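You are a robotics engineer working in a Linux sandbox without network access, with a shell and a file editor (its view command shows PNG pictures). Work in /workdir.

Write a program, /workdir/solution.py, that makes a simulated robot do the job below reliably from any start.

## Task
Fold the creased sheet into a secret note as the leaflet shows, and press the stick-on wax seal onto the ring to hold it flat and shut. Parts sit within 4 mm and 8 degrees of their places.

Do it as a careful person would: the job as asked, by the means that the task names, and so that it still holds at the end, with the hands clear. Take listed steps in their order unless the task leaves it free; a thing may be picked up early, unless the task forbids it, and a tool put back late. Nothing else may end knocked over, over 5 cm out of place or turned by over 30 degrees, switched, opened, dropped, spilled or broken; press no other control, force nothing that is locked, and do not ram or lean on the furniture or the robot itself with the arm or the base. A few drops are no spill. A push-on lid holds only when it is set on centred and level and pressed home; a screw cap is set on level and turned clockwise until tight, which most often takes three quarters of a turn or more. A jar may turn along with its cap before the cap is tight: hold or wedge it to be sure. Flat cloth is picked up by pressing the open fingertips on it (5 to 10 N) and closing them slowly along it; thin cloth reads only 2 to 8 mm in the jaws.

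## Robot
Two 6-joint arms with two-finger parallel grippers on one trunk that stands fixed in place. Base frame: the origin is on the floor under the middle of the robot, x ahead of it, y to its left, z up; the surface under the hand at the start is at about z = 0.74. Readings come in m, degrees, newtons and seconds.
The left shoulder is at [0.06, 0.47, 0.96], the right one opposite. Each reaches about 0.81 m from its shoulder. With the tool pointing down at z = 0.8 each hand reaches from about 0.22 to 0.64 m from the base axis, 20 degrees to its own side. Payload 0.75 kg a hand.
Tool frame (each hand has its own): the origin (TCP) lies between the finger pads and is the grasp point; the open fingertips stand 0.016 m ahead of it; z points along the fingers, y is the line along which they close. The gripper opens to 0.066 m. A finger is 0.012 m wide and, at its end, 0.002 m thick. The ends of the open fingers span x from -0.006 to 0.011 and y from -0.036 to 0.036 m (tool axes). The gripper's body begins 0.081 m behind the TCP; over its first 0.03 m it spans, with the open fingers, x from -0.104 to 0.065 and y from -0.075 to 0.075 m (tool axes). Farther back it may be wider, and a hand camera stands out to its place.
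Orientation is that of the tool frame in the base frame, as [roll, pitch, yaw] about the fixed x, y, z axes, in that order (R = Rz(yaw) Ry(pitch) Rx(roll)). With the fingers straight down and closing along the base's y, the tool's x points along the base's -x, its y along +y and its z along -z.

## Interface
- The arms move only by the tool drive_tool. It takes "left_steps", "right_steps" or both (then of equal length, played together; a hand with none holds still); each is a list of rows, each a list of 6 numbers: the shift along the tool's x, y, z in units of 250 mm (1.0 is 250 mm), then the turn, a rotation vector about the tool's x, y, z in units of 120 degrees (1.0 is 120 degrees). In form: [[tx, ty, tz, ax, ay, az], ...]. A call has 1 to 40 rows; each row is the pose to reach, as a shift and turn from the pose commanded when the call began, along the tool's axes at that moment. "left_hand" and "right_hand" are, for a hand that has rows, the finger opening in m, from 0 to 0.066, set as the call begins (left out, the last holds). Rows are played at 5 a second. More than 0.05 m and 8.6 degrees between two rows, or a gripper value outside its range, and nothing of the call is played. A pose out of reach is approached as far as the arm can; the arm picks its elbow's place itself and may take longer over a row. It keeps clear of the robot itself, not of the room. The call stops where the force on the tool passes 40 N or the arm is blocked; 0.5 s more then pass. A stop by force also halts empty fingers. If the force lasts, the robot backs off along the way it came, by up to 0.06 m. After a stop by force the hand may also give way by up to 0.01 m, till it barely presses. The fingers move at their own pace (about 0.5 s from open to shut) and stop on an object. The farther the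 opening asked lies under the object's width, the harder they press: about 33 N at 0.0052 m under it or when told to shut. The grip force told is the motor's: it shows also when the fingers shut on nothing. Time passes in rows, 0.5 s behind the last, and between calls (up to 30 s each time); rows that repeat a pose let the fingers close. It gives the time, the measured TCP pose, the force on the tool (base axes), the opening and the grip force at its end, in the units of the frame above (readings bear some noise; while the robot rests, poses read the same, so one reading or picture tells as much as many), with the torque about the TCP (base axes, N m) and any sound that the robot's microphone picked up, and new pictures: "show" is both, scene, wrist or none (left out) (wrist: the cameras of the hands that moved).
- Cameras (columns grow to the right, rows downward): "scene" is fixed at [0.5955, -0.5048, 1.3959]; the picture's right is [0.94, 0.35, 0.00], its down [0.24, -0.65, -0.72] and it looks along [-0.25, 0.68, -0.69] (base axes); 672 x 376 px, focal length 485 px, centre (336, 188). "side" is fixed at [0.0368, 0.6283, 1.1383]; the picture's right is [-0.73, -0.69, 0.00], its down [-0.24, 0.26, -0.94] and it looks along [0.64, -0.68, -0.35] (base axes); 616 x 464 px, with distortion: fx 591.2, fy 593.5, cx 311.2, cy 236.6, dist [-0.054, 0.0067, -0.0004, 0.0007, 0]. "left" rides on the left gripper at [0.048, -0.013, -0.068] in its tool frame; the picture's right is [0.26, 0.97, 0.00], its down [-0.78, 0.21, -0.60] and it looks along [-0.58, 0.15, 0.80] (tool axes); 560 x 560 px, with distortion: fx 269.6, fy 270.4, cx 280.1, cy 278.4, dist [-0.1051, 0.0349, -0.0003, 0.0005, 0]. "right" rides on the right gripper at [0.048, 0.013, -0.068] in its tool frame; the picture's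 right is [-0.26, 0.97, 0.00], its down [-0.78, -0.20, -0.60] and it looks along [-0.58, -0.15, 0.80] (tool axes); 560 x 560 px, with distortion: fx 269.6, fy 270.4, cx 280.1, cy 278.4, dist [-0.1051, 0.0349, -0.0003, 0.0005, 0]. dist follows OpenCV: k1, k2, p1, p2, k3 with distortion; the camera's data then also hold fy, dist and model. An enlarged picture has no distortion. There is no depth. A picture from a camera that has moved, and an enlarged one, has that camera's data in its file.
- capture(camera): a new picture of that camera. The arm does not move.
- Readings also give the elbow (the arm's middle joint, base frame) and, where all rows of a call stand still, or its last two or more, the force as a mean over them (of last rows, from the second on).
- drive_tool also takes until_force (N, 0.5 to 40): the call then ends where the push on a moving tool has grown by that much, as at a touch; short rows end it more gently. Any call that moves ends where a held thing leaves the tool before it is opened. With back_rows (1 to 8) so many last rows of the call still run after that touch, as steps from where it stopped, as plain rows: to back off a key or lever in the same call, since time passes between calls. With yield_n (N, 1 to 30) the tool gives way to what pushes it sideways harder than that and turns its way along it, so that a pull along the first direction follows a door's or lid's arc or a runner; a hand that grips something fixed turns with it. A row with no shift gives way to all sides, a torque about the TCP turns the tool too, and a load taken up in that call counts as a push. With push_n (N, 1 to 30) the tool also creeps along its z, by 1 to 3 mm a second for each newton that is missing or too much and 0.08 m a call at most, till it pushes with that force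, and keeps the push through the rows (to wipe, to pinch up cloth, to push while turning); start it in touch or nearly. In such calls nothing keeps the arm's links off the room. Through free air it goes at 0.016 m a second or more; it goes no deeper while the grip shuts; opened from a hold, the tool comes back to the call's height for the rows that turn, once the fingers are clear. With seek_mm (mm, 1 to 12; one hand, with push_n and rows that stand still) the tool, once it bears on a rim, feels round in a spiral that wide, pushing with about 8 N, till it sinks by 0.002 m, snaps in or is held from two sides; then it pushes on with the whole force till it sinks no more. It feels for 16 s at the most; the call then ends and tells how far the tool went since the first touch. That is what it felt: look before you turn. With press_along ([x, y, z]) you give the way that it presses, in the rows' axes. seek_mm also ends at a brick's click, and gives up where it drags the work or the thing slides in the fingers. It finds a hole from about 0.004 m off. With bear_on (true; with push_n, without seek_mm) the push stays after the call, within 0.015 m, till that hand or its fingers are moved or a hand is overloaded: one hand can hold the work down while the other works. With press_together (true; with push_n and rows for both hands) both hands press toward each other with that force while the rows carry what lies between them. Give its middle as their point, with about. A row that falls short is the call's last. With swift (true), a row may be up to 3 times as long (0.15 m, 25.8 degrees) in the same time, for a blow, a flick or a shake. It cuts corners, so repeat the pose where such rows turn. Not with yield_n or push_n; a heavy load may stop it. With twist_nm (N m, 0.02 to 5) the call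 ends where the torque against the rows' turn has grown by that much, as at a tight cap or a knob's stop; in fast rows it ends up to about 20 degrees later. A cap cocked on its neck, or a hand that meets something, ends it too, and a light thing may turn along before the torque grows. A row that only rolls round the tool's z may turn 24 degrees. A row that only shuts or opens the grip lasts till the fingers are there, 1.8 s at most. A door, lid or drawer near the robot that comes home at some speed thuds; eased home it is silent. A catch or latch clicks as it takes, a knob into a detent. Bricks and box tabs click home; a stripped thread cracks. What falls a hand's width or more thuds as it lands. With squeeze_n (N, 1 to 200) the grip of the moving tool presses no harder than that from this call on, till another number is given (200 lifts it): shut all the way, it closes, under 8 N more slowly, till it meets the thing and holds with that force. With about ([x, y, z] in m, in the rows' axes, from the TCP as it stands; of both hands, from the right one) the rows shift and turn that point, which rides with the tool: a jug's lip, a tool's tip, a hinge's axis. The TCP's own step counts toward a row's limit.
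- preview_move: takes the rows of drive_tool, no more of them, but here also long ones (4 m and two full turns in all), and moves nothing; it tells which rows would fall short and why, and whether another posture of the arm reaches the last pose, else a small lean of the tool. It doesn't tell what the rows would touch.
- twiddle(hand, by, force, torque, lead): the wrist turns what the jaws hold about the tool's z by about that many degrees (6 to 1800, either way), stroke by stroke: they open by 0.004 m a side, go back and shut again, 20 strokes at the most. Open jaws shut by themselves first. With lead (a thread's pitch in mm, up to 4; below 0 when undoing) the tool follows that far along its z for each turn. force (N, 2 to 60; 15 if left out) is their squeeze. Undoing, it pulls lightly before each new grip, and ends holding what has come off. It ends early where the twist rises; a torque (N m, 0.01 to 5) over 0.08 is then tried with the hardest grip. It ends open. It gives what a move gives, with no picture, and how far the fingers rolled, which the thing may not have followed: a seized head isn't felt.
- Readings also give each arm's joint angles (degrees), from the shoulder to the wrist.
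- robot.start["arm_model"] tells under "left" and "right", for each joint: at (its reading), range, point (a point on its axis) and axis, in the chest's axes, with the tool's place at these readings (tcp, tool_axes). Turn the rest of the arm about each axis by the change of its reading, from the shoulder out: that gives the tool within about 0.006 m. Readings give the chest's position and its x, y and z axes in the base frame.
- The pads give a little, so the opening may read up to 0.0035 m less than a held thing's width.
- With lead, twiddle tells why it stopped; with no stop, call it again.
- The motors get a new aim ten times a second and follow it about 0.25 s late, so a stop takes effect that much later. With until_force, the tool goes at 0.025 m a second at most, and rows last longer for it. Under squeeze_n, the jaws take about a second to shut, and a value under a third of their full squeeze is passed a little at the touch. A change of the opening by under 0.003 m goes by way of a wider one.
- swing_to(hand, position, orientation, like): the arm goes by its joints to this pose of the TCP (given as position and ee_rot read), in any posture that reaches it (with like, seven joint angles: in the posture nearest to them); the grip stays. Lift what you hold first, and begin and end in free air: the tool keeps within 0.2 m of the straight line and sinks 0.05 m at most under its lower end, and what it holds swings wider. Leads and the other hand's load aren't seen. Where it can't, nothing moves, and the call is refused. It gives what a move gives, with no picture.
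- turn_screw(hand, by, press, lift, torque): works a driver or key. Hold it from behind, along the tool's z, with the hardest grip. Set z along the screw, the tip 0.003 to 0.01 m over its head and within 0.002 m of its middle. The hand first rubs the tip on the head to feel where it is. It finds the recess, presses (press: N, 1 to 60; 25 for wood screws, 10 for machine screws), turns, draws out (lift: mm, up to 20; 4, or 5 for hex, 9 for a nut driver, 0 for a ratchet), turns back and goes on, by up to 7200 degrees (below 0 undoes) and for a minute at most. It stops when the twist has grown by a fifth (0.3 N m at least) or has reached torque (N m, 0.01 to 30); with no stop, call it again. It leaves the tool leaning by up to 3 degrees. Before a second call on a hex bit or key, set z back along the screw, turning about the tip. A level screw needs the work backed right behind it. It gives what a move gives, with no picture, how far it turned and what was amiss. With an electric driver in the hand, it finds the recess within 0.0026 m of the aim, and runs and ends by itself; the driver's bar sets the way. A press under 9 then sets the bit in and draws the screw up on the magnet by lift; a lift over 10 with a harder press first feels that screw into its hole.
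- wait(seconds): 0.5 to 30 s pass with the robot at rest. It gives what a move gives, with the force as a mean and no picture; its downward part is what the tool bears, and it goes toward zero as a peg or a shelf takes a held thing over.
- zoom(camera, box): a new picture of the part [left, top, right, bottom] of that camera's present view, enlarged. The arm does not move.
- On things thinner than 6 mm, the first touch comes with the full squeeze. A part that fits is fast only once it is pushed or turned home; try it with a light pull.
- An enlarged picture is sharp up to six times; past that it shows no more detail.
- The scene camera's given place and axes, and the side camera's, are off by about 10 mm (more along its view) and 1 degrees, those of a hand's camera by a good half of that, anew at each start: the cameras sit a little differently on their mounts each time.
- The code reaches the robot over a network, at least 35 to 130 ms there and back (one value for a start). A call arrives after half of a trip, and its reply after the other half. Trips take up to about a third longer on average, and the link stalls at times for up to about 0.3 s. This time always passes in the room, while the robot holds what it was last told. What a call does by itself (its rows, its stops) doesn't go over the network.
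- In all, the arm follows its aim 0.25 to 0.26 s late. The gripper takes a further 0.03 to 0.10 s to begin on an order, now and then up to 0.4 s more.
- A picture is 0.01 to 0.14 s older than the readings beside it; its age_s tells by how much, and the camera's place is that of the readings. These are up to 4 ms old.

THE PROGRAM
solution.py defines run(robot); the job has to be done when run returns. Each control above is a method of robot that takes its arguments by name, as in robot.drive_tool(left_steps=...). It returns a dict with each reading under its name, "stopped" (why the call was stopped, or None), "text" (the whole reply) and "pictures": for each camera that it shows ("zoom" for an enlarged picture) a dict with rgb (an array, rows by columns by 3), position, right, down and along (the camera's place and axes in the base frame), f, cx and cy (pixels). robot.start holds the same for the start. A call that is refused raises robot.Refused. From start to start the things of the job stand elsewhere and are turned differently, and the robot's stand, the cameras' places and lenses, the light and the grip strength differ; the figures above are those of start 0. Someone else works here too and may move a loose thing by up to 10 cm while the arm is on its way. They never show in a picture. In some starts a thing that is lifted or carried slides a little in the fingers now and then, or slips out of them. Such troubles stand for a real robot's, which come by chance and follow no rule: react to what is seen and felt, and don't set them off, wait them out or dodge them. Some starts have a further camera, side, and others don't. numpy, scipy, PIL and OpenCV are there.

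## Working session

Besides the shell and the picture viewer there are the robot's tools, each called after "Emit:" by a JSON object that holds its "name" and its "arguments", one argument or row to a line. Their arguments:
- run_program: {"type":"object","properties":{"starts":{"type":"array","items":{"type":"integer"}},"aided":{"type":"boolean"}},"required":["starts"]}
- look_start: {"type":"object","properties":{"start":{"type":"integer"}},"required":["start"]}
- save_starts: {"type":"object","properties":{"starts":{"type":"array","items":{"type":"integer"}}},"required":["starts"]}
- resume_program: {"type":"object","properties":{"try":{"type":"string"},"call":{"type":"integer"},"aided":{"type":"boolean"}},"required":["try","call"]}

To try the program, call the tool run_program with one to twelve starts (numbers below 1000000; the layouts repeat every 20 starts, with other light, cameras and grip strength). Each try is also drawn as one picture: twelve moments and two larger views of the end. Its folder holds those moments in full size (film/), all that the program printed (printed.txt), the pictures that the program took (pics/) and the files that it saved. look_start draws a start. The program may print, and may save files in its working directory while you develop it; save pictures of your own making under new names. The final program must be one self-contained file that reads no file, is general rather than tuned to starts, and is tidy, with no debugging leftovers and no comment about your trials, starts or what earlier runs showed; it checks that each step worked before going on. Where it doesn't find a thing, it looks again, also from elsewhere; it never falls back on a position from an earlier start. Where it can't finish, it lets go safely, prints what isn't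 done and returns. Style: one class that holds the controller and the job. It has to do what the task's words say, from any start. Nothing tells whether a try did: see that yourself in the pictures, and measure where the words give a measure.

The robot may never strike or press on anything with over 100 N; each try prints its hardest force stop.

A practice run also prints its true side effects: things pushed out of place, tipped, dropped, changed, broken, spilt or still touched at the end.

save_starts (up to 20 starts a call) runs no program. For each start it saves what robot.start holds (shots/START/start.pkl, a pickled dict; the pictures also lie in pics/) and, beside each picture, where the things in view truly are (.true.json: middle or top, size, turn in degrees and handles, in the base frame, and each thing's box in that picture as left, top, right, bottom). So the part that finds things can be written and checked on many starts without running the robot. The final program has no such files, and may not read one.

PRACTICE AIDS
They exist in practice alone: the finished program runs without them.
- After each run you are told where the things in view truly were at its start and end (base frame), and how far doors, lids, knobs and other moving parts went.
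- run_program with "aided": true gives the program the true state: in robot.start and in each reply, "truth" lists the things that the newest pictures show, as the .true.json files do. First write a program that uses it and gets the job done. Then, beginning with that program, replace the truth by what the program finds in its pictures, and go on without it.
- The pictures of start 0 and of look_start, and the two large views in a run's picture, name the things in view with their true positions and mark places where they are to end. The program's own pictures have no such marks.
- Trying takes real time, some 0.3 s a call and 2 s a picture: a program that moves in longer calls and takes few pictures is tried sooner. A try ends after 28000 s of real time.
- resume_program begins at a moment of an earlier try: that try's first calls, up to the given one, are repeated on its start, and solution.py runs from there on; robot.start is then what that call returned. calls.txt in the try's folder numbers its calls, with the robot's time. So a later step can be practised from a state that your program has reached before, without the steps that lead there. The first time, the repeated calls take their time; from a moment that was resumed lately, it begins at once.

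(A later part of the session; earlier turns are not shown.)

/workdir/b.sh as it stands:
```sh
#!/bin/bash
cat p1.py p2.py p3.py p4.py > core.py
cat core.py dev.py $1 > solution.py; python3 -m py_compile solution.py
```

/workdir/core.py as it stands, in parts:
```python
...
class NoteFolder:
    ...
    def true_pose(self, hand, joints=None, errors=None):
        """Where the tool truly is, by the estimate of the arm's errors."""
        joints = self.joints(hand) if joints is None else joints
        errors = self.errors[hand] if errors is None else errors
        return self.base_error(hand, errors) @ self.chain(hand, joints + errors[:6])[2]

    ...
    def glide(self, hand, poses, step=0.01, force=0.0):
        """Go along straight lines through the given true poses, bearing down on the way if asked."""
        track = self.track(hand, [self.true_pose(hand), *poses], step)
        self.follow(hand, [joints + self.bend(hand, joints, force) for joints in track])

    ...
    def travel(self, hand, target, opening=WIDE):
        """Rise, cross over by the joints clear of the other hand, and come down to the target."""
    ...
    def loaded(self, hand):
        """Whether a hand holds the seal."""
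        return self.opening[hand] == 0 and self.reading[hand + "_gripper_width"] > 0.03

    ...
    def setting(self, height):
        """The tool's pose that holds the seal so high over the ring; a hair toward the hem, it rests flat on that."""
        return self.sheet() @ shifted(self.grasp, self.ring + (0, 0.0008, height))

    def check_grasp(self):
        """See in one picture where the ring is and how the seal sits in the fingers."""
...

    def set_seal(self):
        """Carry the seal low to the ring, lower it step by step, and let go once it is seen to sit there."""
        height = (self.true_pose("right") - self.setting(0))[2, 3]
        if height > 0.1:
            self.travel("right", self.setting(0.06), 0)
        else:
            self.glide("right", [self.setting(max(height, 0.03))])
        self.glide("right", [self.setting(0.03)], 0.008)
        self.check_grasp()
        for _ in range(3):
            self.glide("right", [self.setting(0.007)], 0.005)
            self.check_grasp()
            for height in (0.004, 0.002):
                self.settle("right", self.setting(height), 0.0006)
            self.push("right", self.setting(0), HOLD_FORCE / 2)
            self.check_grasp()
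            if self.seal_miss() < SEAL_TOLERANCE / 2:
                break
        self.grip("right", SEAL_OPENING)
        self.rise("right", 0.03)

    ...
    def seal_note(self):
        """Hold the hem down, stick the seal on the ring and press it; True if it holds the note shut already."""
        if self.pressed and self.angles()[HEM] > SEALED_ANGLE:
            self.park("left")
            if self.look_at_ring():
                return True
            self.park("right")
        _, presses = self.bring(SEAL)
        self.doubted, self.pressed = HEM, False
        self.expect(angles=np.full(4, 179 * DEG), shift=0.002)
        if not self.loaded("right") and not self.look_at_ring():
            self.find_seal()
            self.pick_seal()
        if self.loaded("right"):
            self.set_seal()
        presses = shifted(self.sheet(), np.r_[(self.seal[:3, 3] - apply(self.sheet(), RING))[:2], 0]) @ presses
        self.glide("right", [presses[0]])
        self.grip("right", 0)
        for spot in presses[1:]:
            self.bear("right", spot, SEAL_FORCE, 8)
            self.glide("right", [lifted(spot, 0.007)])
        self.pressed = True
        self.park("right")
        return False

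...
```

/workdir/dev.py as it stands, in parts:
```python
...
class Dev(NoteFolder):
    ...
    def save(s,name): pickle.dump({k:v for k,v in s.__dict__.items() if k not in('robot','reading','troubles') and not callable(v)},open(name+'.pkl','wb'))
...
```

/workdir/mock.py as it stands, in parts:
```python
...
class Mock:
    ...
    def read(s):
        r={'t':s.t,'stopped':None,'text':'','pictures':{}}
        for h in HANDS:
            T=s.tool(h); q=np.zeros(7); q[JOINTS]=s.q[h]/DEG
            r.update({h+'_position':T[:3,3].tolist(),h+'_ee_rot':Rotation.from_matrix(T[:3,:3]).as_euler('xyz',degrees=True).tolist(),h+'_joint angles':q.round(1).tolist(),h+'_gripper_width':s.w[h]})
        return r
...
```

View /workdir/runs/053_start1000/film.png

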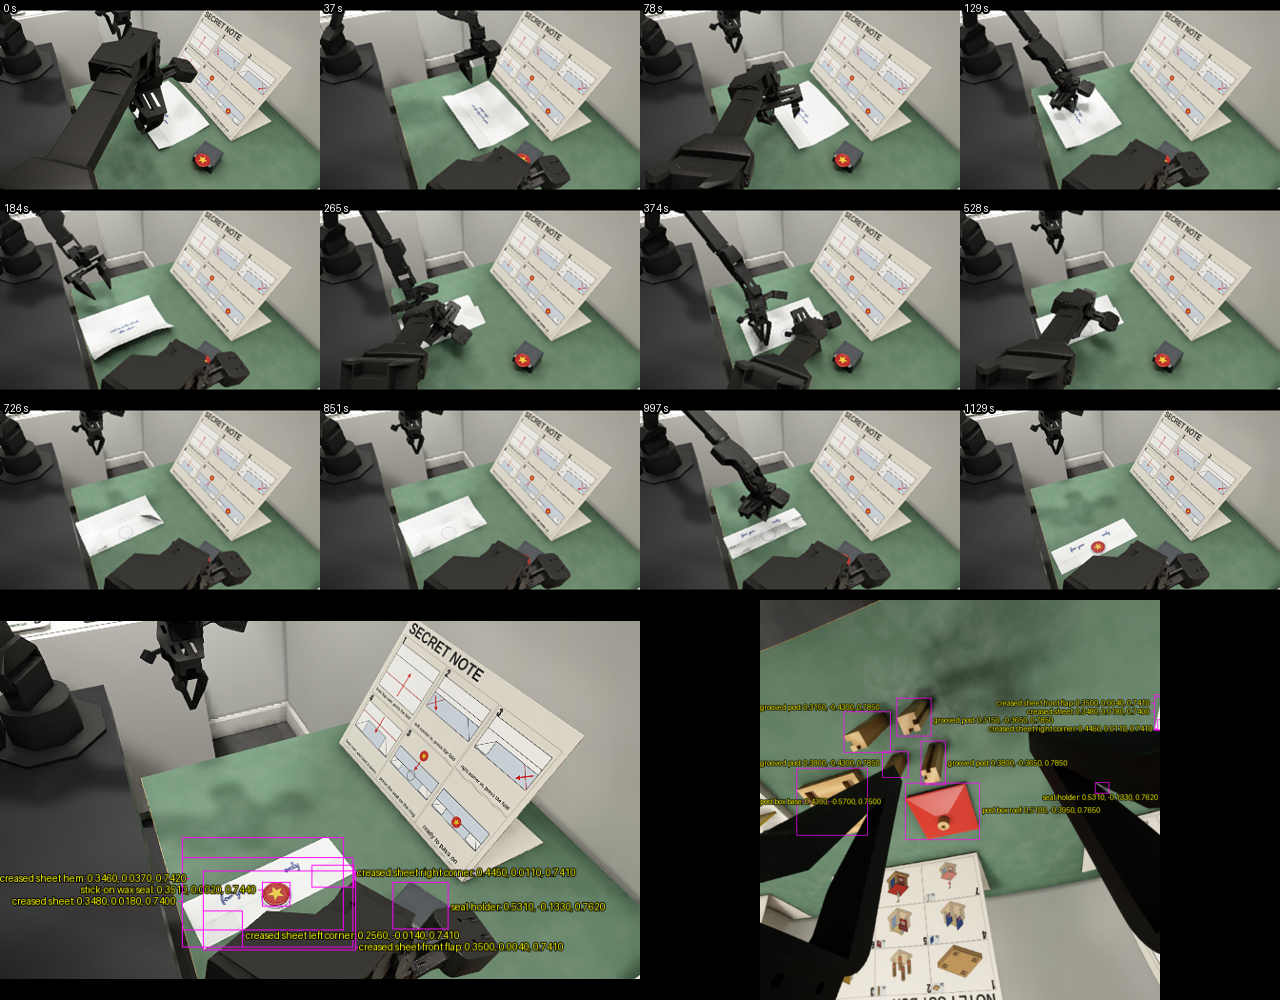

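Emit:
{"name": "run_program", "arguments": {
  "starts": [1010,1011,1012,1013,1014,1015,1016,1017,1018,1019],
  "aided": false
}}

```text
start 1010: the program ran to its end; ended at 895 s after 438 calls; force stops 0; side effects: none; picture: runs/054_start1010/film.png
truly, at the start (base frame, m): creased sheet middle [0.455, 0.061, 0.74], turned -50.0 degrees; stick-on wax seal middle [0.352, -0.18, 0.787], turned -88.0 degrees; creased sheet left corner middle [0.308, 0.093, 0.751], turned to -16.0 degrees (shut -180.0, open 0.0); seal holder middle [0.383, -0.179, 0.762], turned -88.0 degrees; creased sheet front flap middle [0.396, 0.013, 0.75], turned to 17.8 degrees (shut 180.0, open 0.0); creased sheet right corner middle [0.458, -0.088, 0.751], turned to -16.0 degrees (shut -180.0, open 0.0); creased sheet hem middle [0.51, 0.107, 0.749], turned to 19.9 degrees (shut 180.0, open 0.0); grooved post middle [0.365, -0.465, 0.785], turned 0.0 degrees; grooved post middle [0.43, -0.465, 0.785], turned 180.0 degrees
truly, at the end (base frame, m): creased sheet middle [0.419, -0.022, 0.74], turned -2.0 degrees; stick-on wax seal middle [0.419, -0.038, 0.744], turned -2.0 degrees; grooved post middle [0.365, -0.465, 0.785], turned 0.0 degrees; seal holder middle [0.383, -0.179, 0.762], turned -88.0 degrees; grooved post middle [0.43, -0.465, 0.785], turned 180.0 degrees; grooved post middle [0.365, -0.53, 0.785], turned -90.0 degrees; grooved post middle [0.43, -0.53, 0.785], turned -90.0 degrees; creased sheet left corner middle [0.323, -0.039, 0.741], turned to -180.0 degrees (shut -180.0, open 0.0); creased sheet front flap middle [0.419, -0.037, 0.741], turned to 179.9 degrees (shut 180.0, open 0.0); post box roof middle [0.56, -0.495, 0.765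], turned -90.0 degrees; creased sheet hem middle [0.42, -0.003, 0.742], turned to 180.1 degrees (shut 180.0, open 0.0); creased sheet right corner middle [0.514, -0.046, 0.741], turned to -180.0 degrees (shut -180.0, open 0.0)
truly, parts that move: creased sheet left corner turns from -180 (shut) to 0 (open) degrees: -16 at the start, -180.1 to -16 on the way, -180 at the end; creased sheet front flap turns from 180 (shut) to 0 (open) degrees: 17.8 at the start, 17.8 to 180.1 on the way, 179.9 at the end; creased sheet right corner turns from -180 (shut) to 0 (open) degrees: -16 at the start, -180.1 to -15.9 on the way, -180 at the end; creased sheet hem turns from 180 (shut) to 0 (open) degrees: 19.9 at the start, 19.3 to 180.1 on the way, 180.1 at the end

start 1011: the program ran to its end; ended at 1010 s after 516 calls; force stops 0; side effects: none; picture: runs/054_start1011/film.png
truly, at the start (base frame, m): creased sheet middle [0.396, 0.058, 0.74], turned -110.0 degrees; stick-on wax seal middle [0.517, -0.184, 0.787], turned -69.0 degrees; creased sheet left corner middle [0.35, 0.2, 0.751], turned to -16.0 degrees (shut -180.0, open 0.0); creased sheet front flap middle [0.324, 0.084, 0.75], turned to 17.9 degrees (shut 180.0, open 0.0); creased sheet hem middle [0.463, 0.033, 0.749], turned to 20.0 degrees (shut 180.0, open 0.0); creased sheet right corner middle [0.268, -0.02, 0.751], turned to -16.0 degrees (shut -180.0, open 0.0); seal holder middle [0.546, -0.173, 0.762], turned -69.0 degrees; grooved post middle [0.315, -0.415, 0.785], turned 0.0 degrees; grooved post middle [0.38, -0.415, 0.785], turned 180.0 degrees; leaflet middle [0.732, 0.09, 0.873], turned -86.0 degrees; grooved post middle [0.315, -0.48, 0.785], turned -90.0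 degrees; grooved post middle [0.38, -0.48, 0.785], turned -90.0 degrees; post box roof middle [0.51, -0.445, 0.765], turned -90.0 degrees
truly, at the end (base frame, m): creased sheet middle [0.351, 0.019, 0.74], turned 5.0 degrees; stick-on wax seal middle [0.352, 0.001, 0.744], turned 6.0 degrees; grooved post middle [0.315, -0.415, 0.785], turned 0.0 degrees; grooved post middle [0.38, -0.415, 0.785], turned 180.0 degrees; grooved post middle [0.315, -0.48, 0.785], turned -90.0 degrees; grooved post middle [0.38, -0.48, 0.785], turned -90.0 degrees; post box roof middle [0.51, -0.445, 0.765], turned -90.0 degrees; seal holder middle [0.546, -0.172, 0.762], turned -69.0 degrees; creased sheet hem middle [0.349, 0.038, 0.742], turned to 180.0 degrees (shut 180.0, open 0.0); creased sheet front flap middle [0.353, 0.004, 0.741], turned to 180.0 degrees (shut 180.0, open 0.0); creased sheet left corner middle [0.258, -0.01, 0.741], turned to -179.9 degrees (shut -180.0, open 0.0); post box base middle [0.435, -0.62, 0.75], turned -90.0 degrees; creased sheet right corner middle [0.448, 0.008, 0.741], turned to -179.9 degrees (shut -180.0, open 0.0)
truly, parts that move: creased sheet left corner turns from -180 (shut) to 0 (open) degrees: -16 at the start, -180.1 to -16 on the way, -179.9 at the end; creased sheet front flap turns from 180 (shut) to 0 (open) degrees: 17.9 at the start, 17.7 to 180.1 on the way, 180 at the end; creased sheet hem turns from 180 (shut) to 0 (open) degrees: 20 at the start, 18 to 180.1 on the way, 180 at the end; creased sheet right corner turns from -180 (shut) to 0 (open) degrees: -16 at the start, -180.1 to -16 on the way, -179.9 at the end

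start 1012: the program ran to its end; ended at 877 s after 435 calls; force stops 0; side effects: none; picture: runs/054_start1012/film.png
truly, at the start (base frame, m): creased sheet middle [0.467, 0.042, 0.74], turned -92.0 degrees; stick-on wax seal middle [0.343, -0.218, 0.787], turned -90.0 degrees; seal holder middle [0.375, -0.217, 0.762], turned -90.0 degrees; creased sheet right corner middle [0.37, -0.072, 0.751], turned to -16.0 degrees (shut -180.0, open 0.0); grooved post middle [0.38, -0.415, 0.785], turned -180.0 degrees; creased sheet left corner middle [0.379, 0.163, 0.751], turned to -16.0 degrees (shut -180.0, open 0.0); grooved post middle [0.315, -0.415, 0.785], turned 0.0 degrees; creased sheet front flap middle [0.391, 0.045, 0.75], turned to 17.9 degrees (shut 180.0, open 0.0); grooved post middle [0.38, -0.48, 0.785], turned -90.0 degrees; grooved post middle [0.315, -0.48, 0.785], turned -90.0 degrees; post box roof middle [0.51, -0.445, 0.765], turned -90.0 degrees; creased sheet hem middle [0.539, 0.039, 0.749], turned to 20.0 degrees (shut 180.0, open 0.0); leaflet middle [0.706, 0.005, 0.873], turned -89.0 degrees
truly, at the end (base frame, m): creased sheet middle [0.369, 0.026, 0.74], turned 3.0 degrees; stick-on wax seal middle [0.369, 0.009, 0.744], turned 3.0 degrees; grooved post middle [0.315, -0.415, 0.785], turned 0.0 degrees; grooved post middle [0.38, -0.415, 0.785], turned -180.0 degrees; seal holder middle [0.375, -0.217, 0.762], turned -90.0 degrees; grooved post middle [0.315, -0.48, 0.785], turned -90.0 degrees; grooved post middle [0.38, -0.48, 0.785], turned -90.0 degrees; post box roof middle [0.51, -0.445, 0.765], turned -90.0 degrees; creased sheet hem middle [0.368, 0.045, 0.742], turned to 180.0 degrees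 (shut 180.0, open 0.0); creased sheet front flap middle [0.37, 0.012, 0.741], turned to 180.0 degrees (shut 180.0, open 0.0); creased sheet left corner middle [0.275, 0.001, 0.741], turned to -179.8 degrees (shut -180.0, open 0.0); post box base middle [0.435, -0.62, 0.75], turned -90.0 degrees; creased sheet right corner middle [0.466, 0.011, 0.741], turned to -179.8 degrees (shut -180.0, open 0.0)
truly, parts that move: creased sheet right corner turns from -180 (shut) to 0 (open) degrees: -16 at the start, -180.1 to -16 on the way, -179.8 at the end; creased sheet left corner turns from -180 (shut) to 0 (open) degrees: -16 at the start, -180.1 to -16 on the way, -179.8 at the end; creased sheet front flap turns from 180 (shut) to 0 (open) degrees: 17.9 at the start, 17.9 to 180.1 on the way, 180 at the end; creased sheet hem turns from 180 (shut) to 0 (open) degrees: 20 at the start, 19.2 to 180.1 on the way, 180 at the end

start 1013: the program ran to its end; ended at 905 s after 467 calls; force stops 0; side effects: none; picture: runs/054_start1013/film.png
truly, at the start (base frame, m): creased sheet middle [0.416, 0.124, 0.74], turned -102.0 degrees; stick-on wax seal middle [0.361, -0.112, 0.787], turned -108.0 degrees; creased sheet left corner middle [0.35, 0.258, 0.751], turned to -16.0 degrees (shut -180.0, open 0.0); seal holder middle [0.391, -0.122, 0.762], turned -108.0 degrees; creased sheet front flap middle [0.342, 0.14, 0.75], turned to 17.8 degrees (shut 180.0, open 0.0); creased sheet hem middle [0.487, 0.109, 0.749], turned to 19.9 degrees (shut 180.0, open 0.0); creased sheet right corner middle [0.301, 0.029, 0.751], turned to -16.0 degrees (shut -180.0, open 0.0); grooved post middle [0.33, -0.365, 0.785], turned 180.0 degrees; grooved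 post middle [0.265, -0.365, 0.785], turned 0.0 degrees; leaflet middle [0.671, 0.085, 0.873], turned -82.0 degrees; grooved post middle [0.33, -0.43, 0.785], turned -90.0 degrees; grooved post middle [0.265, -0.43, 0.785], turned -90.0 degrees; post box roof middle [0.46, -0.395, 0.765], turned -90.0 degrees
truly, at the end (base frame, m): creased sheet middle [0.343, 0.033, 0.74], turned -3.0 degrees; stick-on wax seal middle [0.343, 0.017, 0.744], turned -3.0 degrees; grooved post middle [0.33, -0.365, 0.785], turned 180.0 degrees; grooved post middle [0.265, -0.365, 0.785], turned 0.0 degrees; grooved post middle [0.33, -0.43, 0.785], turned -90.0 degrees; grooved post middle [0.265, -0.43, 0.785], turned -90.0 degrees; post box roof middle [0.46, -0.395, 0.765], turned -90.0 degrees; seal holder middle [0.391, -0.122, 0.762], turned -108.0 degrees; creased sheet hem middle [0.344, 0.052, 0.742], turned to 180.0 degrees (shut 180.0, open 0.0); post box base middle [0.385, -0.57, 0.75], turned -90.0 degrees; creased sheet front flap middle [0.343, 0.018, 0.741], turned to 180.0 degrees (shut 180.0, open 0.0); creased sheet left corner middle [0.247, 0.018, 0.741], turned to -179.8 degrees (shut -180.0, open 0.0); creased sheet right corner middle [0.438, 0.008, 0.741], turned to -179.8 degrees (shut -180.0, open 0.0); leaflet middle [0.671, 0.085, 0.873], turned -82.0 degrees
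truly, parts that move: creased sheet left corner turns from -180 (shut) to 0 (open) degrees: -16 at the start, -180.1 to -16 on the way, -179.8 at the end; creased sheet front flap turns from 180 (shut) to 0 (open) degrees: 17.8 at the start, 17.8 to 180.1 on the way, 180 at the end; creased sheet hem turns from 180 (shut) to 0 (open) degrees: 19.9 at the start, 19.6 to 180.1 on the way, 180 at the end; creased sheet right corner turns from -180 (shut) to 0 (open) degrees: -16 at the start, -180.1 to -16 on the way, -179.8 at the end

start 1014: the program ran to its end; ended at 987 s after 514 calls; force stops 0; side effects: none; picture: runs/054_start1014/film.png
truly, at the start (base frame, m): creased sheet middle [0.437, 0.124, 0.74], turned -96.0 degrees; stick-on wax seal middle [0.374, -0.123, 0.787], turned -99.0 degrees; creased sheet front flap middle [0.362, 0.132, 0.75], turned to 17.9 degrees (shut 180.0, open 0.0); creased sheet left corner middle [0.357, 0.25, 0.751], turned to -16.0 degrees (shut -180.0, open 0.0); seal holder middle [0.405, -0.128, 0.762], turned -99.0 degrees; creased sheet hem middle [0.508, 0.117, 0.749], turned to 20.0 degrees (shut 180.0, open 0.0); creased sheet right corner middle [0.332, 0.017, 0.751], turned to -16.0 degrees (shut -180.0, open 0.0); grooved post middle [0.315, -0.365, 0.785], turned 0.0 degrees; grooved post middle [0.38, -0.365, 0.785], turned 180.0 degrees; leaflet middle [0.64, 0.04, 0.873], turned -97.0 degrees; grooved post middle [0.315, -0.43, 0.785], turned -90.0 degrees; grooved post middle [0.38, -0.43, 0.785], turned -90.0 degrees; post box roof middle [0.51, -0.395, 0.765], turned -90.0 degrees
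truly, at the end (base frame, m): creased sheet middle [0.344, 0.027, 0.74], turned 1.0 degrees; stick-on wax seal middle [0.343, 0.008, 0.744], turned 73.0 degrees; grooved post middle [0.315, -0.365, 0.785], turned 0.0 degrees; grooved post middle [0.38, -0.365, 0.785], turned 180.0 degrees; grooved post middle [0.315, -0.43, 0.785], turned -90.0 degrees; grooved post middle [0.38, -0.43, 0.785], turned -90.0 degrees; seal holder middle [0.405, -0.128, 0.762], turned -99.0 degrees; post box roof middle [0.51, -0.395, 0.765], turned -90.0 degrees; creased sheet hem middle [0.344, 0.046, 0.742], turned to 180.0 degrees (shut 180.0, open 0.0); post box base middle [0.435, -0.57, 0.75], turned -90.0 degrees; creased sheet front flap middle [0.345, 0.012, 0.741], turned to 179.9 degrees (shut 180.0, open 0.0); creased sheet left corner middle [0.249, 0.005, 0.741], turned to -180.0 degrees (shut -180.0, open 0.0); creased sheet right corner middle [0.44, 0.008, 0.741], turned to -180.0 degrees (shut -180.0, open 0.0); leaflet middle [0.64, 0.04, 0.873], turned -97.0 degrees
truly, parts that move: creased sheet front flap turns from 180 (shut) to 0 (open) degrees: 17.9 at the start, 17.9 to 180.1 on the way, 179.9 at the end; creased sheet left corner turns from -180 (shut) to 0 (open) degrees: -16 at the start, -180.1 to -16 on the way, -180 at the end; creased sheet hem turns from 180 (shut) to 0 (open) degrees: 20 at the start, 19.3 to 180.1 on the way, 180 at the end; creased sheet right corner turns from -180 (shut) to 0 (open) degrees: -16 at the start, -180.1 to -16 on the way, -180 at the end

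start 1015: the program ran to its end; ended at 952 s after 478 calls; force stops 0; side effects: none; picture: runs/054_start1015/film.png
truly, at the start (base frame, m): creased sheet middle [0.408, 0.175, 0.74], turned 105.0 degrees; stick-on wax seal middle [0.382, -0.158, 0.787], turned -88.0 degrees; seal holder middle [0.414, -0.157, 0.762], turned -88.0 degrees; creased sheet hem middle [0.338, 0.156, 0.749], turned to 19.9 degrees (shut 180.0, open 0.0); creased sheet left corner middle [0.527, 0.085, 0.751], turned to -16.0 degrees (shut -180.0, open 0.0); creased sheet front flap middle [0.481, 0.194, 0.75], turned to 17.8 degrees (shut 180.0, open 0.0); grooved post middle [0.33, -0.365, 0.785], turned 180.0 degrees; leaflet middle [0.662, -0.042, 0.873], turned -86.0 degrees; grooved post middle [0.265, -0.365, 0.785], turned 0.0 degrees; creased sheet right corner middle [0.467, 0.312, 0.751], turned to -16.0 degrees (shut -180.0, open 0.0); grooved post middle [0.33, -0.43, 0.785], turned -90.0 degrees; grooved post middle [0.265, -0.43, 0.785], turned -90.0 degrees; post box roof middle [0.46, -0.395, 0.765], turned -90.0 degrees
truly, at the end (base frame, m): creased sheet middle [0.344, 0.032, 0.74], turned 6.0 degrees; stick-on wax seal middle [0.346, 0.014, 0.744], turned 5.0 degrees; grooved post middle [0.33, -0.365, 0.785], turned 180.0 degrees; grooved post middle [0.265, -0.365, 0.785], turned 0.0 degrees; grooved post middle [0.33, -0.43, 0.785], turned -90.0 degrees; grooved post middle [0.265, -0.43, 0.785], turned -90.0 degrees; post box roof middle [0.46, -0.395, 0.765], turned -90.0 degrees; seal holder middle [0.414, -0.157, 0.762], turned -88.0 degrees; creased sheet hem middle [0.342, 0.051, 0.742], turned to 180.0 degrees (shut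 180.0, open 0.0); post box base middle [0.385, -0.57, 0.75], turned -90.0 degrees; creased sheet front flap middle [0.346, 0.017, 0.741], turned to 179.9 degrees (shut 180.0, open 0.0); creased sheet right corner middle [0.441, 0.021, 0.741], turned to -179.9 degrees (shut -180.0, open 0.0); creased sheet left corner middle [0.251, 0.002, 0.741], turned to -179.9 degrees (shut -180.0, open 0.0)
truly, parts that move: creased sheet hem turns from 180 (shut) to 0 (open) degrees: 19.9 at the start, 19.2 to 180.1 on the way, 180 at the end; creased sheet left corner turns from -180 (shut) to 0 (open) degrees: -16 at the start, -180.1 to -16 on the way, -179.9 at the end; creased sheet front flap turns from 180 (shut) to 0 (open) degrees: 17.8 at the start, 16.7 to 180.1 on the way, 179.9 at the end; creased sheet right corner turns from -180 (shut) to 0 (open) degrees: -16 at the start, -180.1 to -16 on the way, -179.9 at the end

start 1016: the program ran to its end; ended at 1030 s after 525 calls; force stops 0; side effects: none; picture: runs/054_start1016/film.png
truly, at the start (base frame, m): creased sheet middle [0.364, 0.035, 0.74], turned -91.0 degrees; stick-on wax seal middle [0.319, -0.231, 0.787], turned -114.0 degrees; seal holder middle [0.348, -0.244, 0.762], turned -114.0 degrees; creased sheet left corner middle [0.274, 0.155, 0.751], turned to -16.0 degrees (shut -180.0, open 0.0); creased sheet front flap middle [0.289, 0.037, 0.75], turned to 17.8 degrees (shut 180.0, open 0.0); creased sheet hem middle [0.436, 0.034, 0.749], turned to 19.9 degrees (shut 180.0, open 0.0); creased sheet right corner middle [0.269, -0.08, 0.751], turned to -16.0 degrees (shut -180.0, open 0.0); grooved post middle [0.33, -0.465, 0.785], turned 180.0 degrees; grooved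 post middle [0.265, -0.465, 0.785], turned 0.0 degrees; leaflet middle [0.614, -0.008, 0.873], turned -79.0 degrees; grooved post middle [0.33, -0.53, 0.785], turned -90.0 degrees; post box roof middle [0.46, -0.495, 0.765], turned -90.0 degrees; grooved post middle [0.265, -0.53, 0.785], turned -90.0 degrees
truly, at the end (base frame, m): creased sheet middle [0.326, -0.035, 0.74], turned 2.0 degrees; stick-on wax seal middle [0.326, -0.051, 0.744], turned 1.0 degrees; seal holder middle [0.348, -0.244, 0.762], turned -114.0 degrees; grooved post middle [0.33, -0.465, 0.785], turned 180.0 degrees; grooved post middle [0.265, -0.465, 0.785], turned 0.0 degrees; grooved post middle [0.33, -0.53, 0.785], turned -90.0 degrees; grooved post middle [0.265, -0.53, 0.785], turned -90.0 degrees; post box roof middle [0.46, -0.495, 0.765], turned -90.0 degrees; creased sheet front flap middle [0.327, -0.049, 0.741], turned to 179.9 degrees (shut 180.0, open 0.0); creased sheet left corner middle [0.231, -0.057, 0.741], turned to -180.0 degrees (shut -180.0, open 0.0); creased sheet right corner middle [0.422, -0.052, 0.741], turned to -180.0 degrees (shut -180.0, open 0.0); creased sheet hem middle [0.326, -0.016, 0.742], turned to 180.1 degrees (shut 180.0, open 0.0); post box base middle [0.385, -0.67, 0.75], turned -90.0 degrees; leaflet middle [0.614, -0.008, 0.873], turned -79.0 degrees
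truly, parts that move: creased sheet left corner turns from -180 (shut) to 0 (open) degrees: -16 at the start, -180.1 to -16 on the way, -180 at the end; creased sheet front flap turns from 180 (shut) to 0 (open) degrees: 17.8 at the start, 16.7 to 180.1 on the way, 179.9 at the end; creased sheet hem turns from 180 (shut) to 0 (open) degrees: 19.9 at the start, 19.4 to 180.1 on the way, 180.1 at the end; creased sheet right corner turns from -180 (shut) to 0 (open) degrees: -16 at the start, -180.1 to -15.9 on the way, -180 at the end

start 1017: the program ran to its end; ended at 872 s after 424 calls; force stops 0; side effects: none; picture: runs/054_start1017/film.png
truly, at the start (base frame, m): creased sheet middle [0.383, 0.138, 0.74], turned 93.0 degrees; stick-on wax seal middle [0.443, -0.168, 0.787], turned -80.0 degrees; seal holder middle [0.474, -0.163, 0.762], turned -80.0 degrees; creased sheet right corner middle [0.47, 0.26, 0.751], turned to -16.0 degrees (shut -180.0, open 0.0); creased sheet front flap middle [0.459, 0.142, 0.75], turned to 17.8 degrees (shut 180.0, open 0.0); creased sheet hem middle [0.312, 0.135, 0.749], turned to 19.9 degrees (shut 180.0, open 0.0); grooved post middle [0.38, -0.415, 0.785], turned 180.0 degrees; creased sheet left corner middle [0.482, 0.026, 0.751], turned to -16.0 degrees (shut -180.0, open 0.0); grooved post middle [0.315, -0.415, 0.785], turned 0.0 degrees; grooved post middle [0.38, -0.48, 0.785], turned -90.0 degrees; grooved post middle [0.315, -0.48, 0.785], turned -90.0 degrees; post box roof middle [0.51, -0.445, 0.765], turned -90.0 degrees; leaflet middle [0.719, 0.061, 0.873], turned -74.0 degrees
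truly, at the end (base frame, m): creased sheet middle [0.357, 0.027, 0.74], turned 5.0 degrees; stick-on wax seal middle [0.359, 0.01, 0.744], turned 5.0 degrees; grooved post middle [0.315, -0.415, 0.785], turned 0.0 degrees; grooved post middle [0.38, -0.415, 0.785], turned 180.0 degrees; grooved post middle [0.315, -0.48, 0.785], turned -90.0 degrees; grooved post middle [0.38, -0.48, 0.785], turned -90.0 degrees; seal holder middle [0.474, -0.163, 0.762], turned -80.0 degrees; post box roof middle [0.51, -0.445, 0.765], turned -90.0 degrees; creased sheet hem middle [0.355, 0.046, 0.742], turned to 180.0 degrees (shut 180.0, open 0.0); creased sheet front flap middle [0.358, 0.012, 0.741], turned to 180.0 degrees (shut 180.0, open 0.0); creased sheet left corner middle [0.264, -0.002, 0.741], turned to -179.9 degrees (shut -180.0, open 0.0); creased sheet right corner middle [0.454, 0.015, 0.741], turned to -179.9 degrees (shut -180.0, open 0.0); post box base middle [0.435, -0.62, 0.75], turned -90.0 degrees
truly, parts that move: creased sheet right corner turns from -180 (shut) to 0 (open) degrees: -16 at the start, -180.1 to -16 on the way, -179.9 at the end; creased sheet front flap turns from 180 (shut) to 0 (open) degrees: 17.8 at the start, 16.6 to 180.1 on the way, 180 at the end; creased sheet hem turns from 180 (shut) to 0 (open) degrees: 19.9 at the start, 19.3 to 180.1 on the way, 180 at the end; creased sheet left corner turns from -180 (shut) to 0 (open) degrees: -16 at the start, -180.1 to -16 on the way, -179.9 at the end

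start 1018: the program ran to its end; ended at 915 s after 455 calls; force stops 0; side effects: none; picture: runs/054_start1018/film.png
truly, at the start (base frame, m): creased sheet middle [0.367, 0.074, 0.74], turned -95.0 degrees; stick-on wax seal middle [0.477, -0.106, 0.787], turned -66.0 degrees; creased sheet right corner middle [0.265, -0.035, 0.751], turned to -16.0 degrees (shut -180.0, open 0.0); creased sheet front flap middle [0.291, 0.081, 0.75], turned to 17.9 degrees (shut 180.0, open 0.0); seal holder middle [0.506, -0.094, 0.762], turned -66.0 degrees; grooved post middle [0.33, -0.365, 0.785], turned -180.0 degrees; creased sheet left corner middle [0.284, 0.199, 0.751], turned to -16.0 degrees (shut -180.0, open 0.0); grooved post middle [0.265, -0.365, 0.785], turned 0.0 degrees; creased sheet hem middle [0.438, 0.068, 0.749], turned to 20.0 degrees (shut 180.0, open 0.0); grooved post middle [0.33, -0.43, 0.785], turned -90.0 degrees; grooved post middle [0.265, -0.43, 0.785], turned -90.0 degrees; post box roof middle [0.46, -0.395, 0.765], turned -90.0 degrees; leaflet middle [0.695, -0.014, 0.873], turned -91.0 degrees
truly, at the end (base frame, m): creased sheet middle [0.348, 0.037, 0.74], turned 0.0 degrees; stick-on wax seal middle [0.348, 0.019, 0.744], turned 0.0 degrees; grooved post middle [0.33, -0.365, 0.785], turned -180.0 degrees; grooved post middle [0.265, -0.365, 0.785], turned 0.0 degrees; grooved post middle [0.33, -0.43, 0.785], turned -90.0 degrees; grooved post middle [0.265, -0.43, 0.785], turned -90.0 degrees; post box roof middle [0.46, -0.395, 0.765], turned -90.0 degrees; creased sheet hem middle [0.348, 0.056, 0.742], turned to 180.0 degrees (shut 180.0, open 0.0); post box base middle [0.385, -0.57, 0.75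], turned -90.0 degrees; seal holder middle [0.506, -0.094, 0.762], turned -66.0 degrees; creased sheet front flap middle [0.348, 0.022, 0.741], turned to 179.9 degrees (shut 180.0, open 0.0); creased sheet left corner middle [0.253, 0.017, 0.741], turned to -179.9 degrees (shut -180.0, open 0.0); creased sheet right corner middle [0.444, 0.016, 0.741], turned to -179.9 degrees (shut -180.0, open 0.0)
truly, parts that move: creased sheet right corner turns from -180 (shut) to 0 (open) degrees: -16 at the start, -180.1 to -16 on the way, -179.9 at the end; creased sheet front flap turns from 180 (shut) to 0 (open) degrees: 17.9 at the start, 17.7 to 180.1 on the way, 179.9 at the end; creased sheet left corner turns from -180 (shut) to 0 (open) degrees: -16 at the start, -180.1 to -15.8 on the way, -179.9 at the end; creased sheet hem turns from 180 (shut) to 0 (open) degrees: 20 at the start, 19 to 180.1 on the way, 180 at the end

start 1019: the program ran to its end; ended at 896 s after 468 calls; force stops 0; side effects: none; picture: runs/054_start1019/film.png
truly, at the start (base frame, m): creased sheet middle [0.412, 0.103, 0.74], turned 9.0 degrees; stick-on wax seal middle [0.42, -0.077, 0.787], turned -127.0 degrees; creased sheet left corner middle [0.311, -0.008, 0.751], turned to -16.0 degrees (shut -180.0, open 0.0); creased sheet hem middle [0.4, 0.173, 0.749], turned to 19.9 degrees (shut 180.0, open 0.0); seal holder middle [0.445, -0.096, 0.762], turned -127.0 degrees; creased sheet front flap middle [0.424, 0.028, 0.75], turned to 17.8 degrees (shut 180.0, open 0.0); grooved post middle [0.315, -0.315, 0.785], turned 0.0 degrees; grooved post middle [0.38, -0.315, 0.785], turned 180.0 degrees; grooved post middle [0.315, -0.38, 0.785], turned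 -90.0 degrees; creased sheet right corner middle [0.542, 0.03, 0.751], turned to -16.0 degrees (shut -180.0, open 0.0); grooved post middle [0.38, -0.38, 0.785], turned -90.0 degrees
truly, at the end (base frame, m): creased sheet middle [0.367, 0.023, 0.74], turned 13.0 degrees; stick-on wax seal middle [0.37, 0.007, 0.744], turned 13.0 degrees; grooved post middle [0.315, -0.315, 0.785], turned 0.0 degrees; grooved post middle [0.315, -0.38, 0.785], turned -90.0 degrees; grooved post middle [0.38, -0.315, 0.785], turned 180.0 degrees; grooved post middle [0.38, -0.38, 0.785], turned -90.0 degrees; post box roof middle [0.51, -0.345, 0.765], turned -90.0 degrees; post box base middle [0.435, -0.52, 0.75], turned -90.0 degrees; seal holder middle [0.445, -0.096, 0.762], turned -127.0 degrees; creased sheet hem middle [0.362, 0.041, 0.742], turned to 180.1 degrees (shut 180.0, open 0.0); creased sheet left corner middle [0.278, -0.018, 0.741], turned to -180.0 degrees (shut -180.0, open 0.0); creased sheet front flap middle [0.37, 0.009, 0.741], turned to 179.9 degrees (shut 180.0, open 0.0); creased sheet right corner middle [0.464, 0.025, 0.741], turned to -180.0 degrees (shut -180.0, open 0.0); slotted wall middle [0.328, -0.705, 0.783], turned -90.0 degrees; plywood wall middle [0.366, -0.705, 0.783], turned -90.0 degrees; plywood wall middle [0.404, -0.705, 0.783], turned -90.0 degrees
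truly, parts that move: creased sheet left corner turns from -180 (shut) to 0 (open) degrees: -16 at the start, -180.1 to -16 on the way, -180 at the end; creased sheet hem turns from 180 (shut) to 0 (open) degrees: 19.9 at the start, 19.5 to 180.1 on the way, 180.1 at the end; creased sheet front flap turns from 180 (shut) to 0 (open) degrees: 17.8 at the start, 17.2 to 180.1 on the way, 179.9 at the end; creased sheet right corner turns from -180 (shut) to 0 (open) degrees: -16 at the start, -180.1 to -16 on the way, -180 at the end
```

```bash
cd /workdir; for d in runs/054_*; do echo "$d printed: $(wc -c < $d/printed.txt) swing_to: $(grep swing_to $d/calls.txt | tail -n +3 | awk '{printf "%s@%s ",$1,$2}')"; done; grep swing_to runs/053_start1004/calls.txt; grep capture runs/054_start1014/calls.txt | tail -26 | awk '{printf "%s@%s ",$1,$2}'; echo; ls runs/054_start1014/pics/*.png | tail -26 | xargs -n1 basename | tr '\n' ' '
python3 - <<'P'
import glob
from PIL import Image,ImageDraw
fs=[f for f in sorted(glob.glob('/workdir/runs/054_start1014/pics/*_right.png'))][-20:]
im=Image.new('RGB',(5*300,4*300))
for i,f in enumerate(fs):
    a=Image.open(f).convert('RGB').resize((300,300),Image.LANCZOS); ImageDraw.Draw(a).text((4,4),f.split('/')[-1],fill=(255,255,0)); im.paste(a,(i%5*300,i//5*300))
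im.save('/workdir/pics/m.png')
P
```

```text
runs/054_start1010 printed: 0 swing_to: 
runs/054_start1011 printed: 0 swing_to: 
runs/054_start1012 printed: 0 swing_to: 
runs/054_start1013 printed: 0 swing_to: 
runs/054_start1014 printed: 0 swing_to: 390@791.4 393@798.6 
runs/054_start1015 printed: 0 swing_to: 
runs/054_start1016 printed: 0 swing_to: 
runs/054_start1017 printed: 0 swing_to: 
runs/054_start1018 printed: 0 swing_to: 
runs/054_start1019 printed: 0 swing_to: 106@206.2 110@215.2 
2 2.5 s swing_to
5 8.4 s swing_to
400 802.3 s swing_to
403 809.4 s swing_to
367@756.9 372@766.0 374@768.2 376@772.9 378@774.8 380@776.2 396@807.1 399@815.8 402@822.3 405@832.7 411@842.8 413@845.4 415@849.9 417@851.7 419@853.0 433@870.2 435@872.0 449@885.9 451@887.2 465@900.8 467@902.0 481@915.4 503@954.6 506@964.1 509@970.6 513@983.1 
417_left.png 422_right.png 424_right.png 426_right.png 428_right.png 430_right.png 447_left.png 450_left.png 453_left.png 456_left.png 463_right.png 465_right.png 467_right.png 469_right.png 471_right.png 485_right.png 487_right.png 502_right.png 504_right.png 518_right.png 520_right.png 534_right.png 557_left.png 560_left.png 563_left.png 568_right.png 
```

View /workdir/pics/m.png

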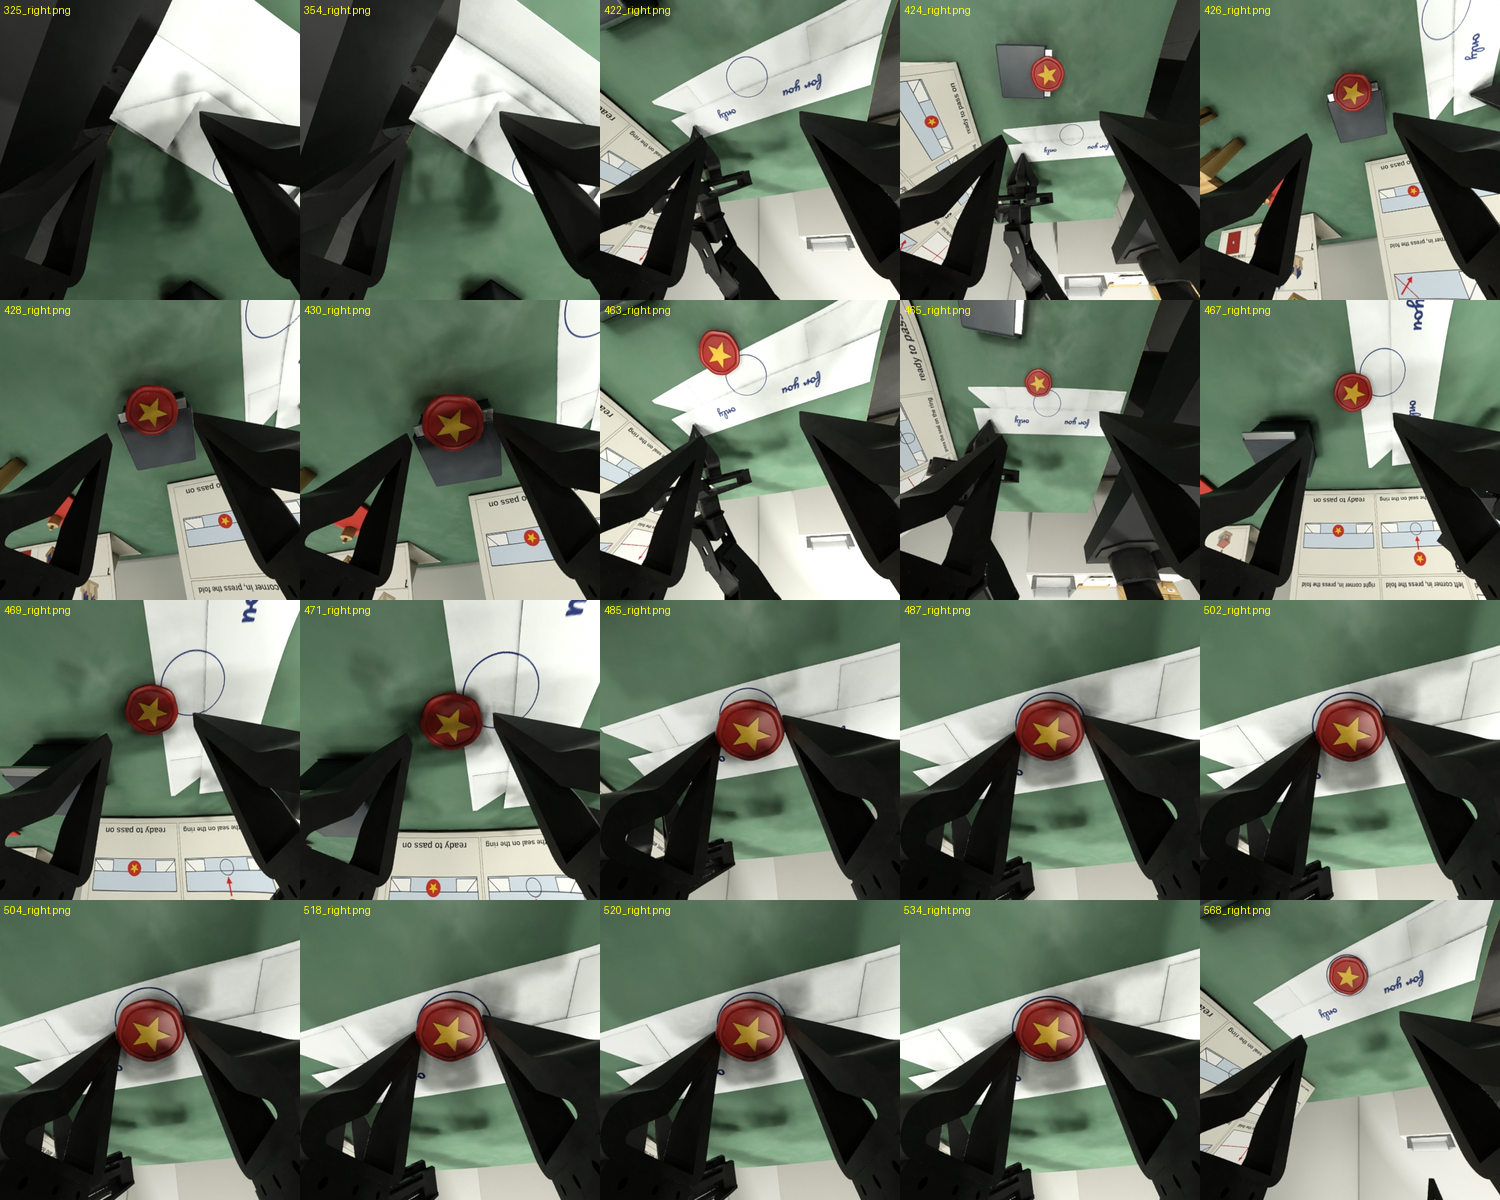

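```bash
cd /workdir; mkdir -p old/v054; cp p?.py core.py old/v054/; python3 - <<'P'
s=open('p4.py').read()
old=s[s.index("    def set_seal(self):"):s.index("        self.check_grasp()\n        for _ in range(3):")]
new='''    def carry_seal(self):
        """Carry the seal low to above the ring, and note how far it has come and turned, also if it slips out."""
        height = (self.true_pose("right") - self.setting(0))[2, 3]
        try:
            if height > 0.1:
                self.travel("right", self.setting(0.06), 0)
            else:
                self.glide("right", [self.setting(max(height, 0.03))])
            self.glide("right", [self.setting(0.03)], 0.008)
        finally:
            self.seal = self.true_pose("right") @ np.linalg.inv(self.grasp)

    def set_seal(self):
        """Lower the seal onto the ring step by step, and let go once it is seen to sit there."""
'''
s=s.replace(old,new)
s=s.replace('''        if self.loaded("right"):
            self.set_seal()
''','''        if self.loaded("right"):
            self.carry_seal()
            self.set_seal()
''')
open('p4.py','w').write(s)
P
./b.sh; diff old/v054/core.py core.py; cp core.py solution.py
sed -n 392,404p runs/053_start1004/calls.txt | tr '\n' ';'; echo; sed -n 98,110p runs/054_start1019/calls.txt | tr '\n' ';'
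python3 - <<'P'
import glob
from PIL import Image,ImageDraw
fs=sorted(glob.glob('/workdir/runs/053_start1004/pics/*_right.png'))[-15:]
im=Image.new('RGB',(5*260,3*260))
for i,f in enumerate(fs):
    a=Image.open(f).convert('RGB').resize((260,260),Image.LANCZOS); ImageDraw.Draw(a).text((4,4),f.split('/')[-1],fill=(255,255,0)); im.paste(a,(i%5*260,i//5*260))
im.save('/workdir/pics/m.png')
P
```

```text
1361,1362c1361,1362
<     def set_seal(self):
<         """Carry the seal low to the ring, lower it step by step, and let go once it is seen to sit there."""
---
>     def carry_seal(self):
>         """Carry the seal low to above the ring, and note how far it has come and turned, also if it slips out."""
1364,1368c1364,1374
<         if height > 0.1:
<             self.travel("right", self.setting(0.06), 0)
<         else:
<             self.glide("right", [self.setting(max(height, 0.03))])
<         self.glide("right", [self.setting(0.03)], 0.008)
---
>         try:
>             if height > 0.1:
>                 self.travel("right", self.setting(0.06), 0)
>             else:
>                 self.glide("right", [self.setting(max(height, 0.03))])
>             self.glide("right", [self.setting(0.03)], 0.008)
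>         finally:
>             self.seal = self.true_pose("right") @ np.linalg.inv(self.grasp)
> 
>     def set_seal(self):
>         """Lower the seal onto the ring step by step, and let go once it is seen to sit there."""
1407a1414
>             self.carry_seal()
392 791.6 s capture;393 792.4 s drive_tool;394 793.5 s drive_tool;395 794.5 s drive_tool;396 795.9 s drive_tool;397 797.4 s drive_tool;398 799.8 s drive_tool;399 801.5 s drive_tool;400 802.3 s swing_to;401 806.9 s drive_tool;402 808.6 s drive_tool;403 809.4 s swing_to;404 814.0 s drive_tool;
98 197.6 s drive_tool;99 198.6 s drive_tool;100 199.6 s drive_tool;101 200.6 s drive_tool;102 201.5 s drive_tool;103 202.5 s drive_tool;104 203.5 s drive_tool;105 205.3 s drive_tool;106 206.2 s swing_to;107 210.8 s drive_tool;108 212.6 s drive_tool;109 214.3 s drive_tool;110 215.2 s swing_to;
```

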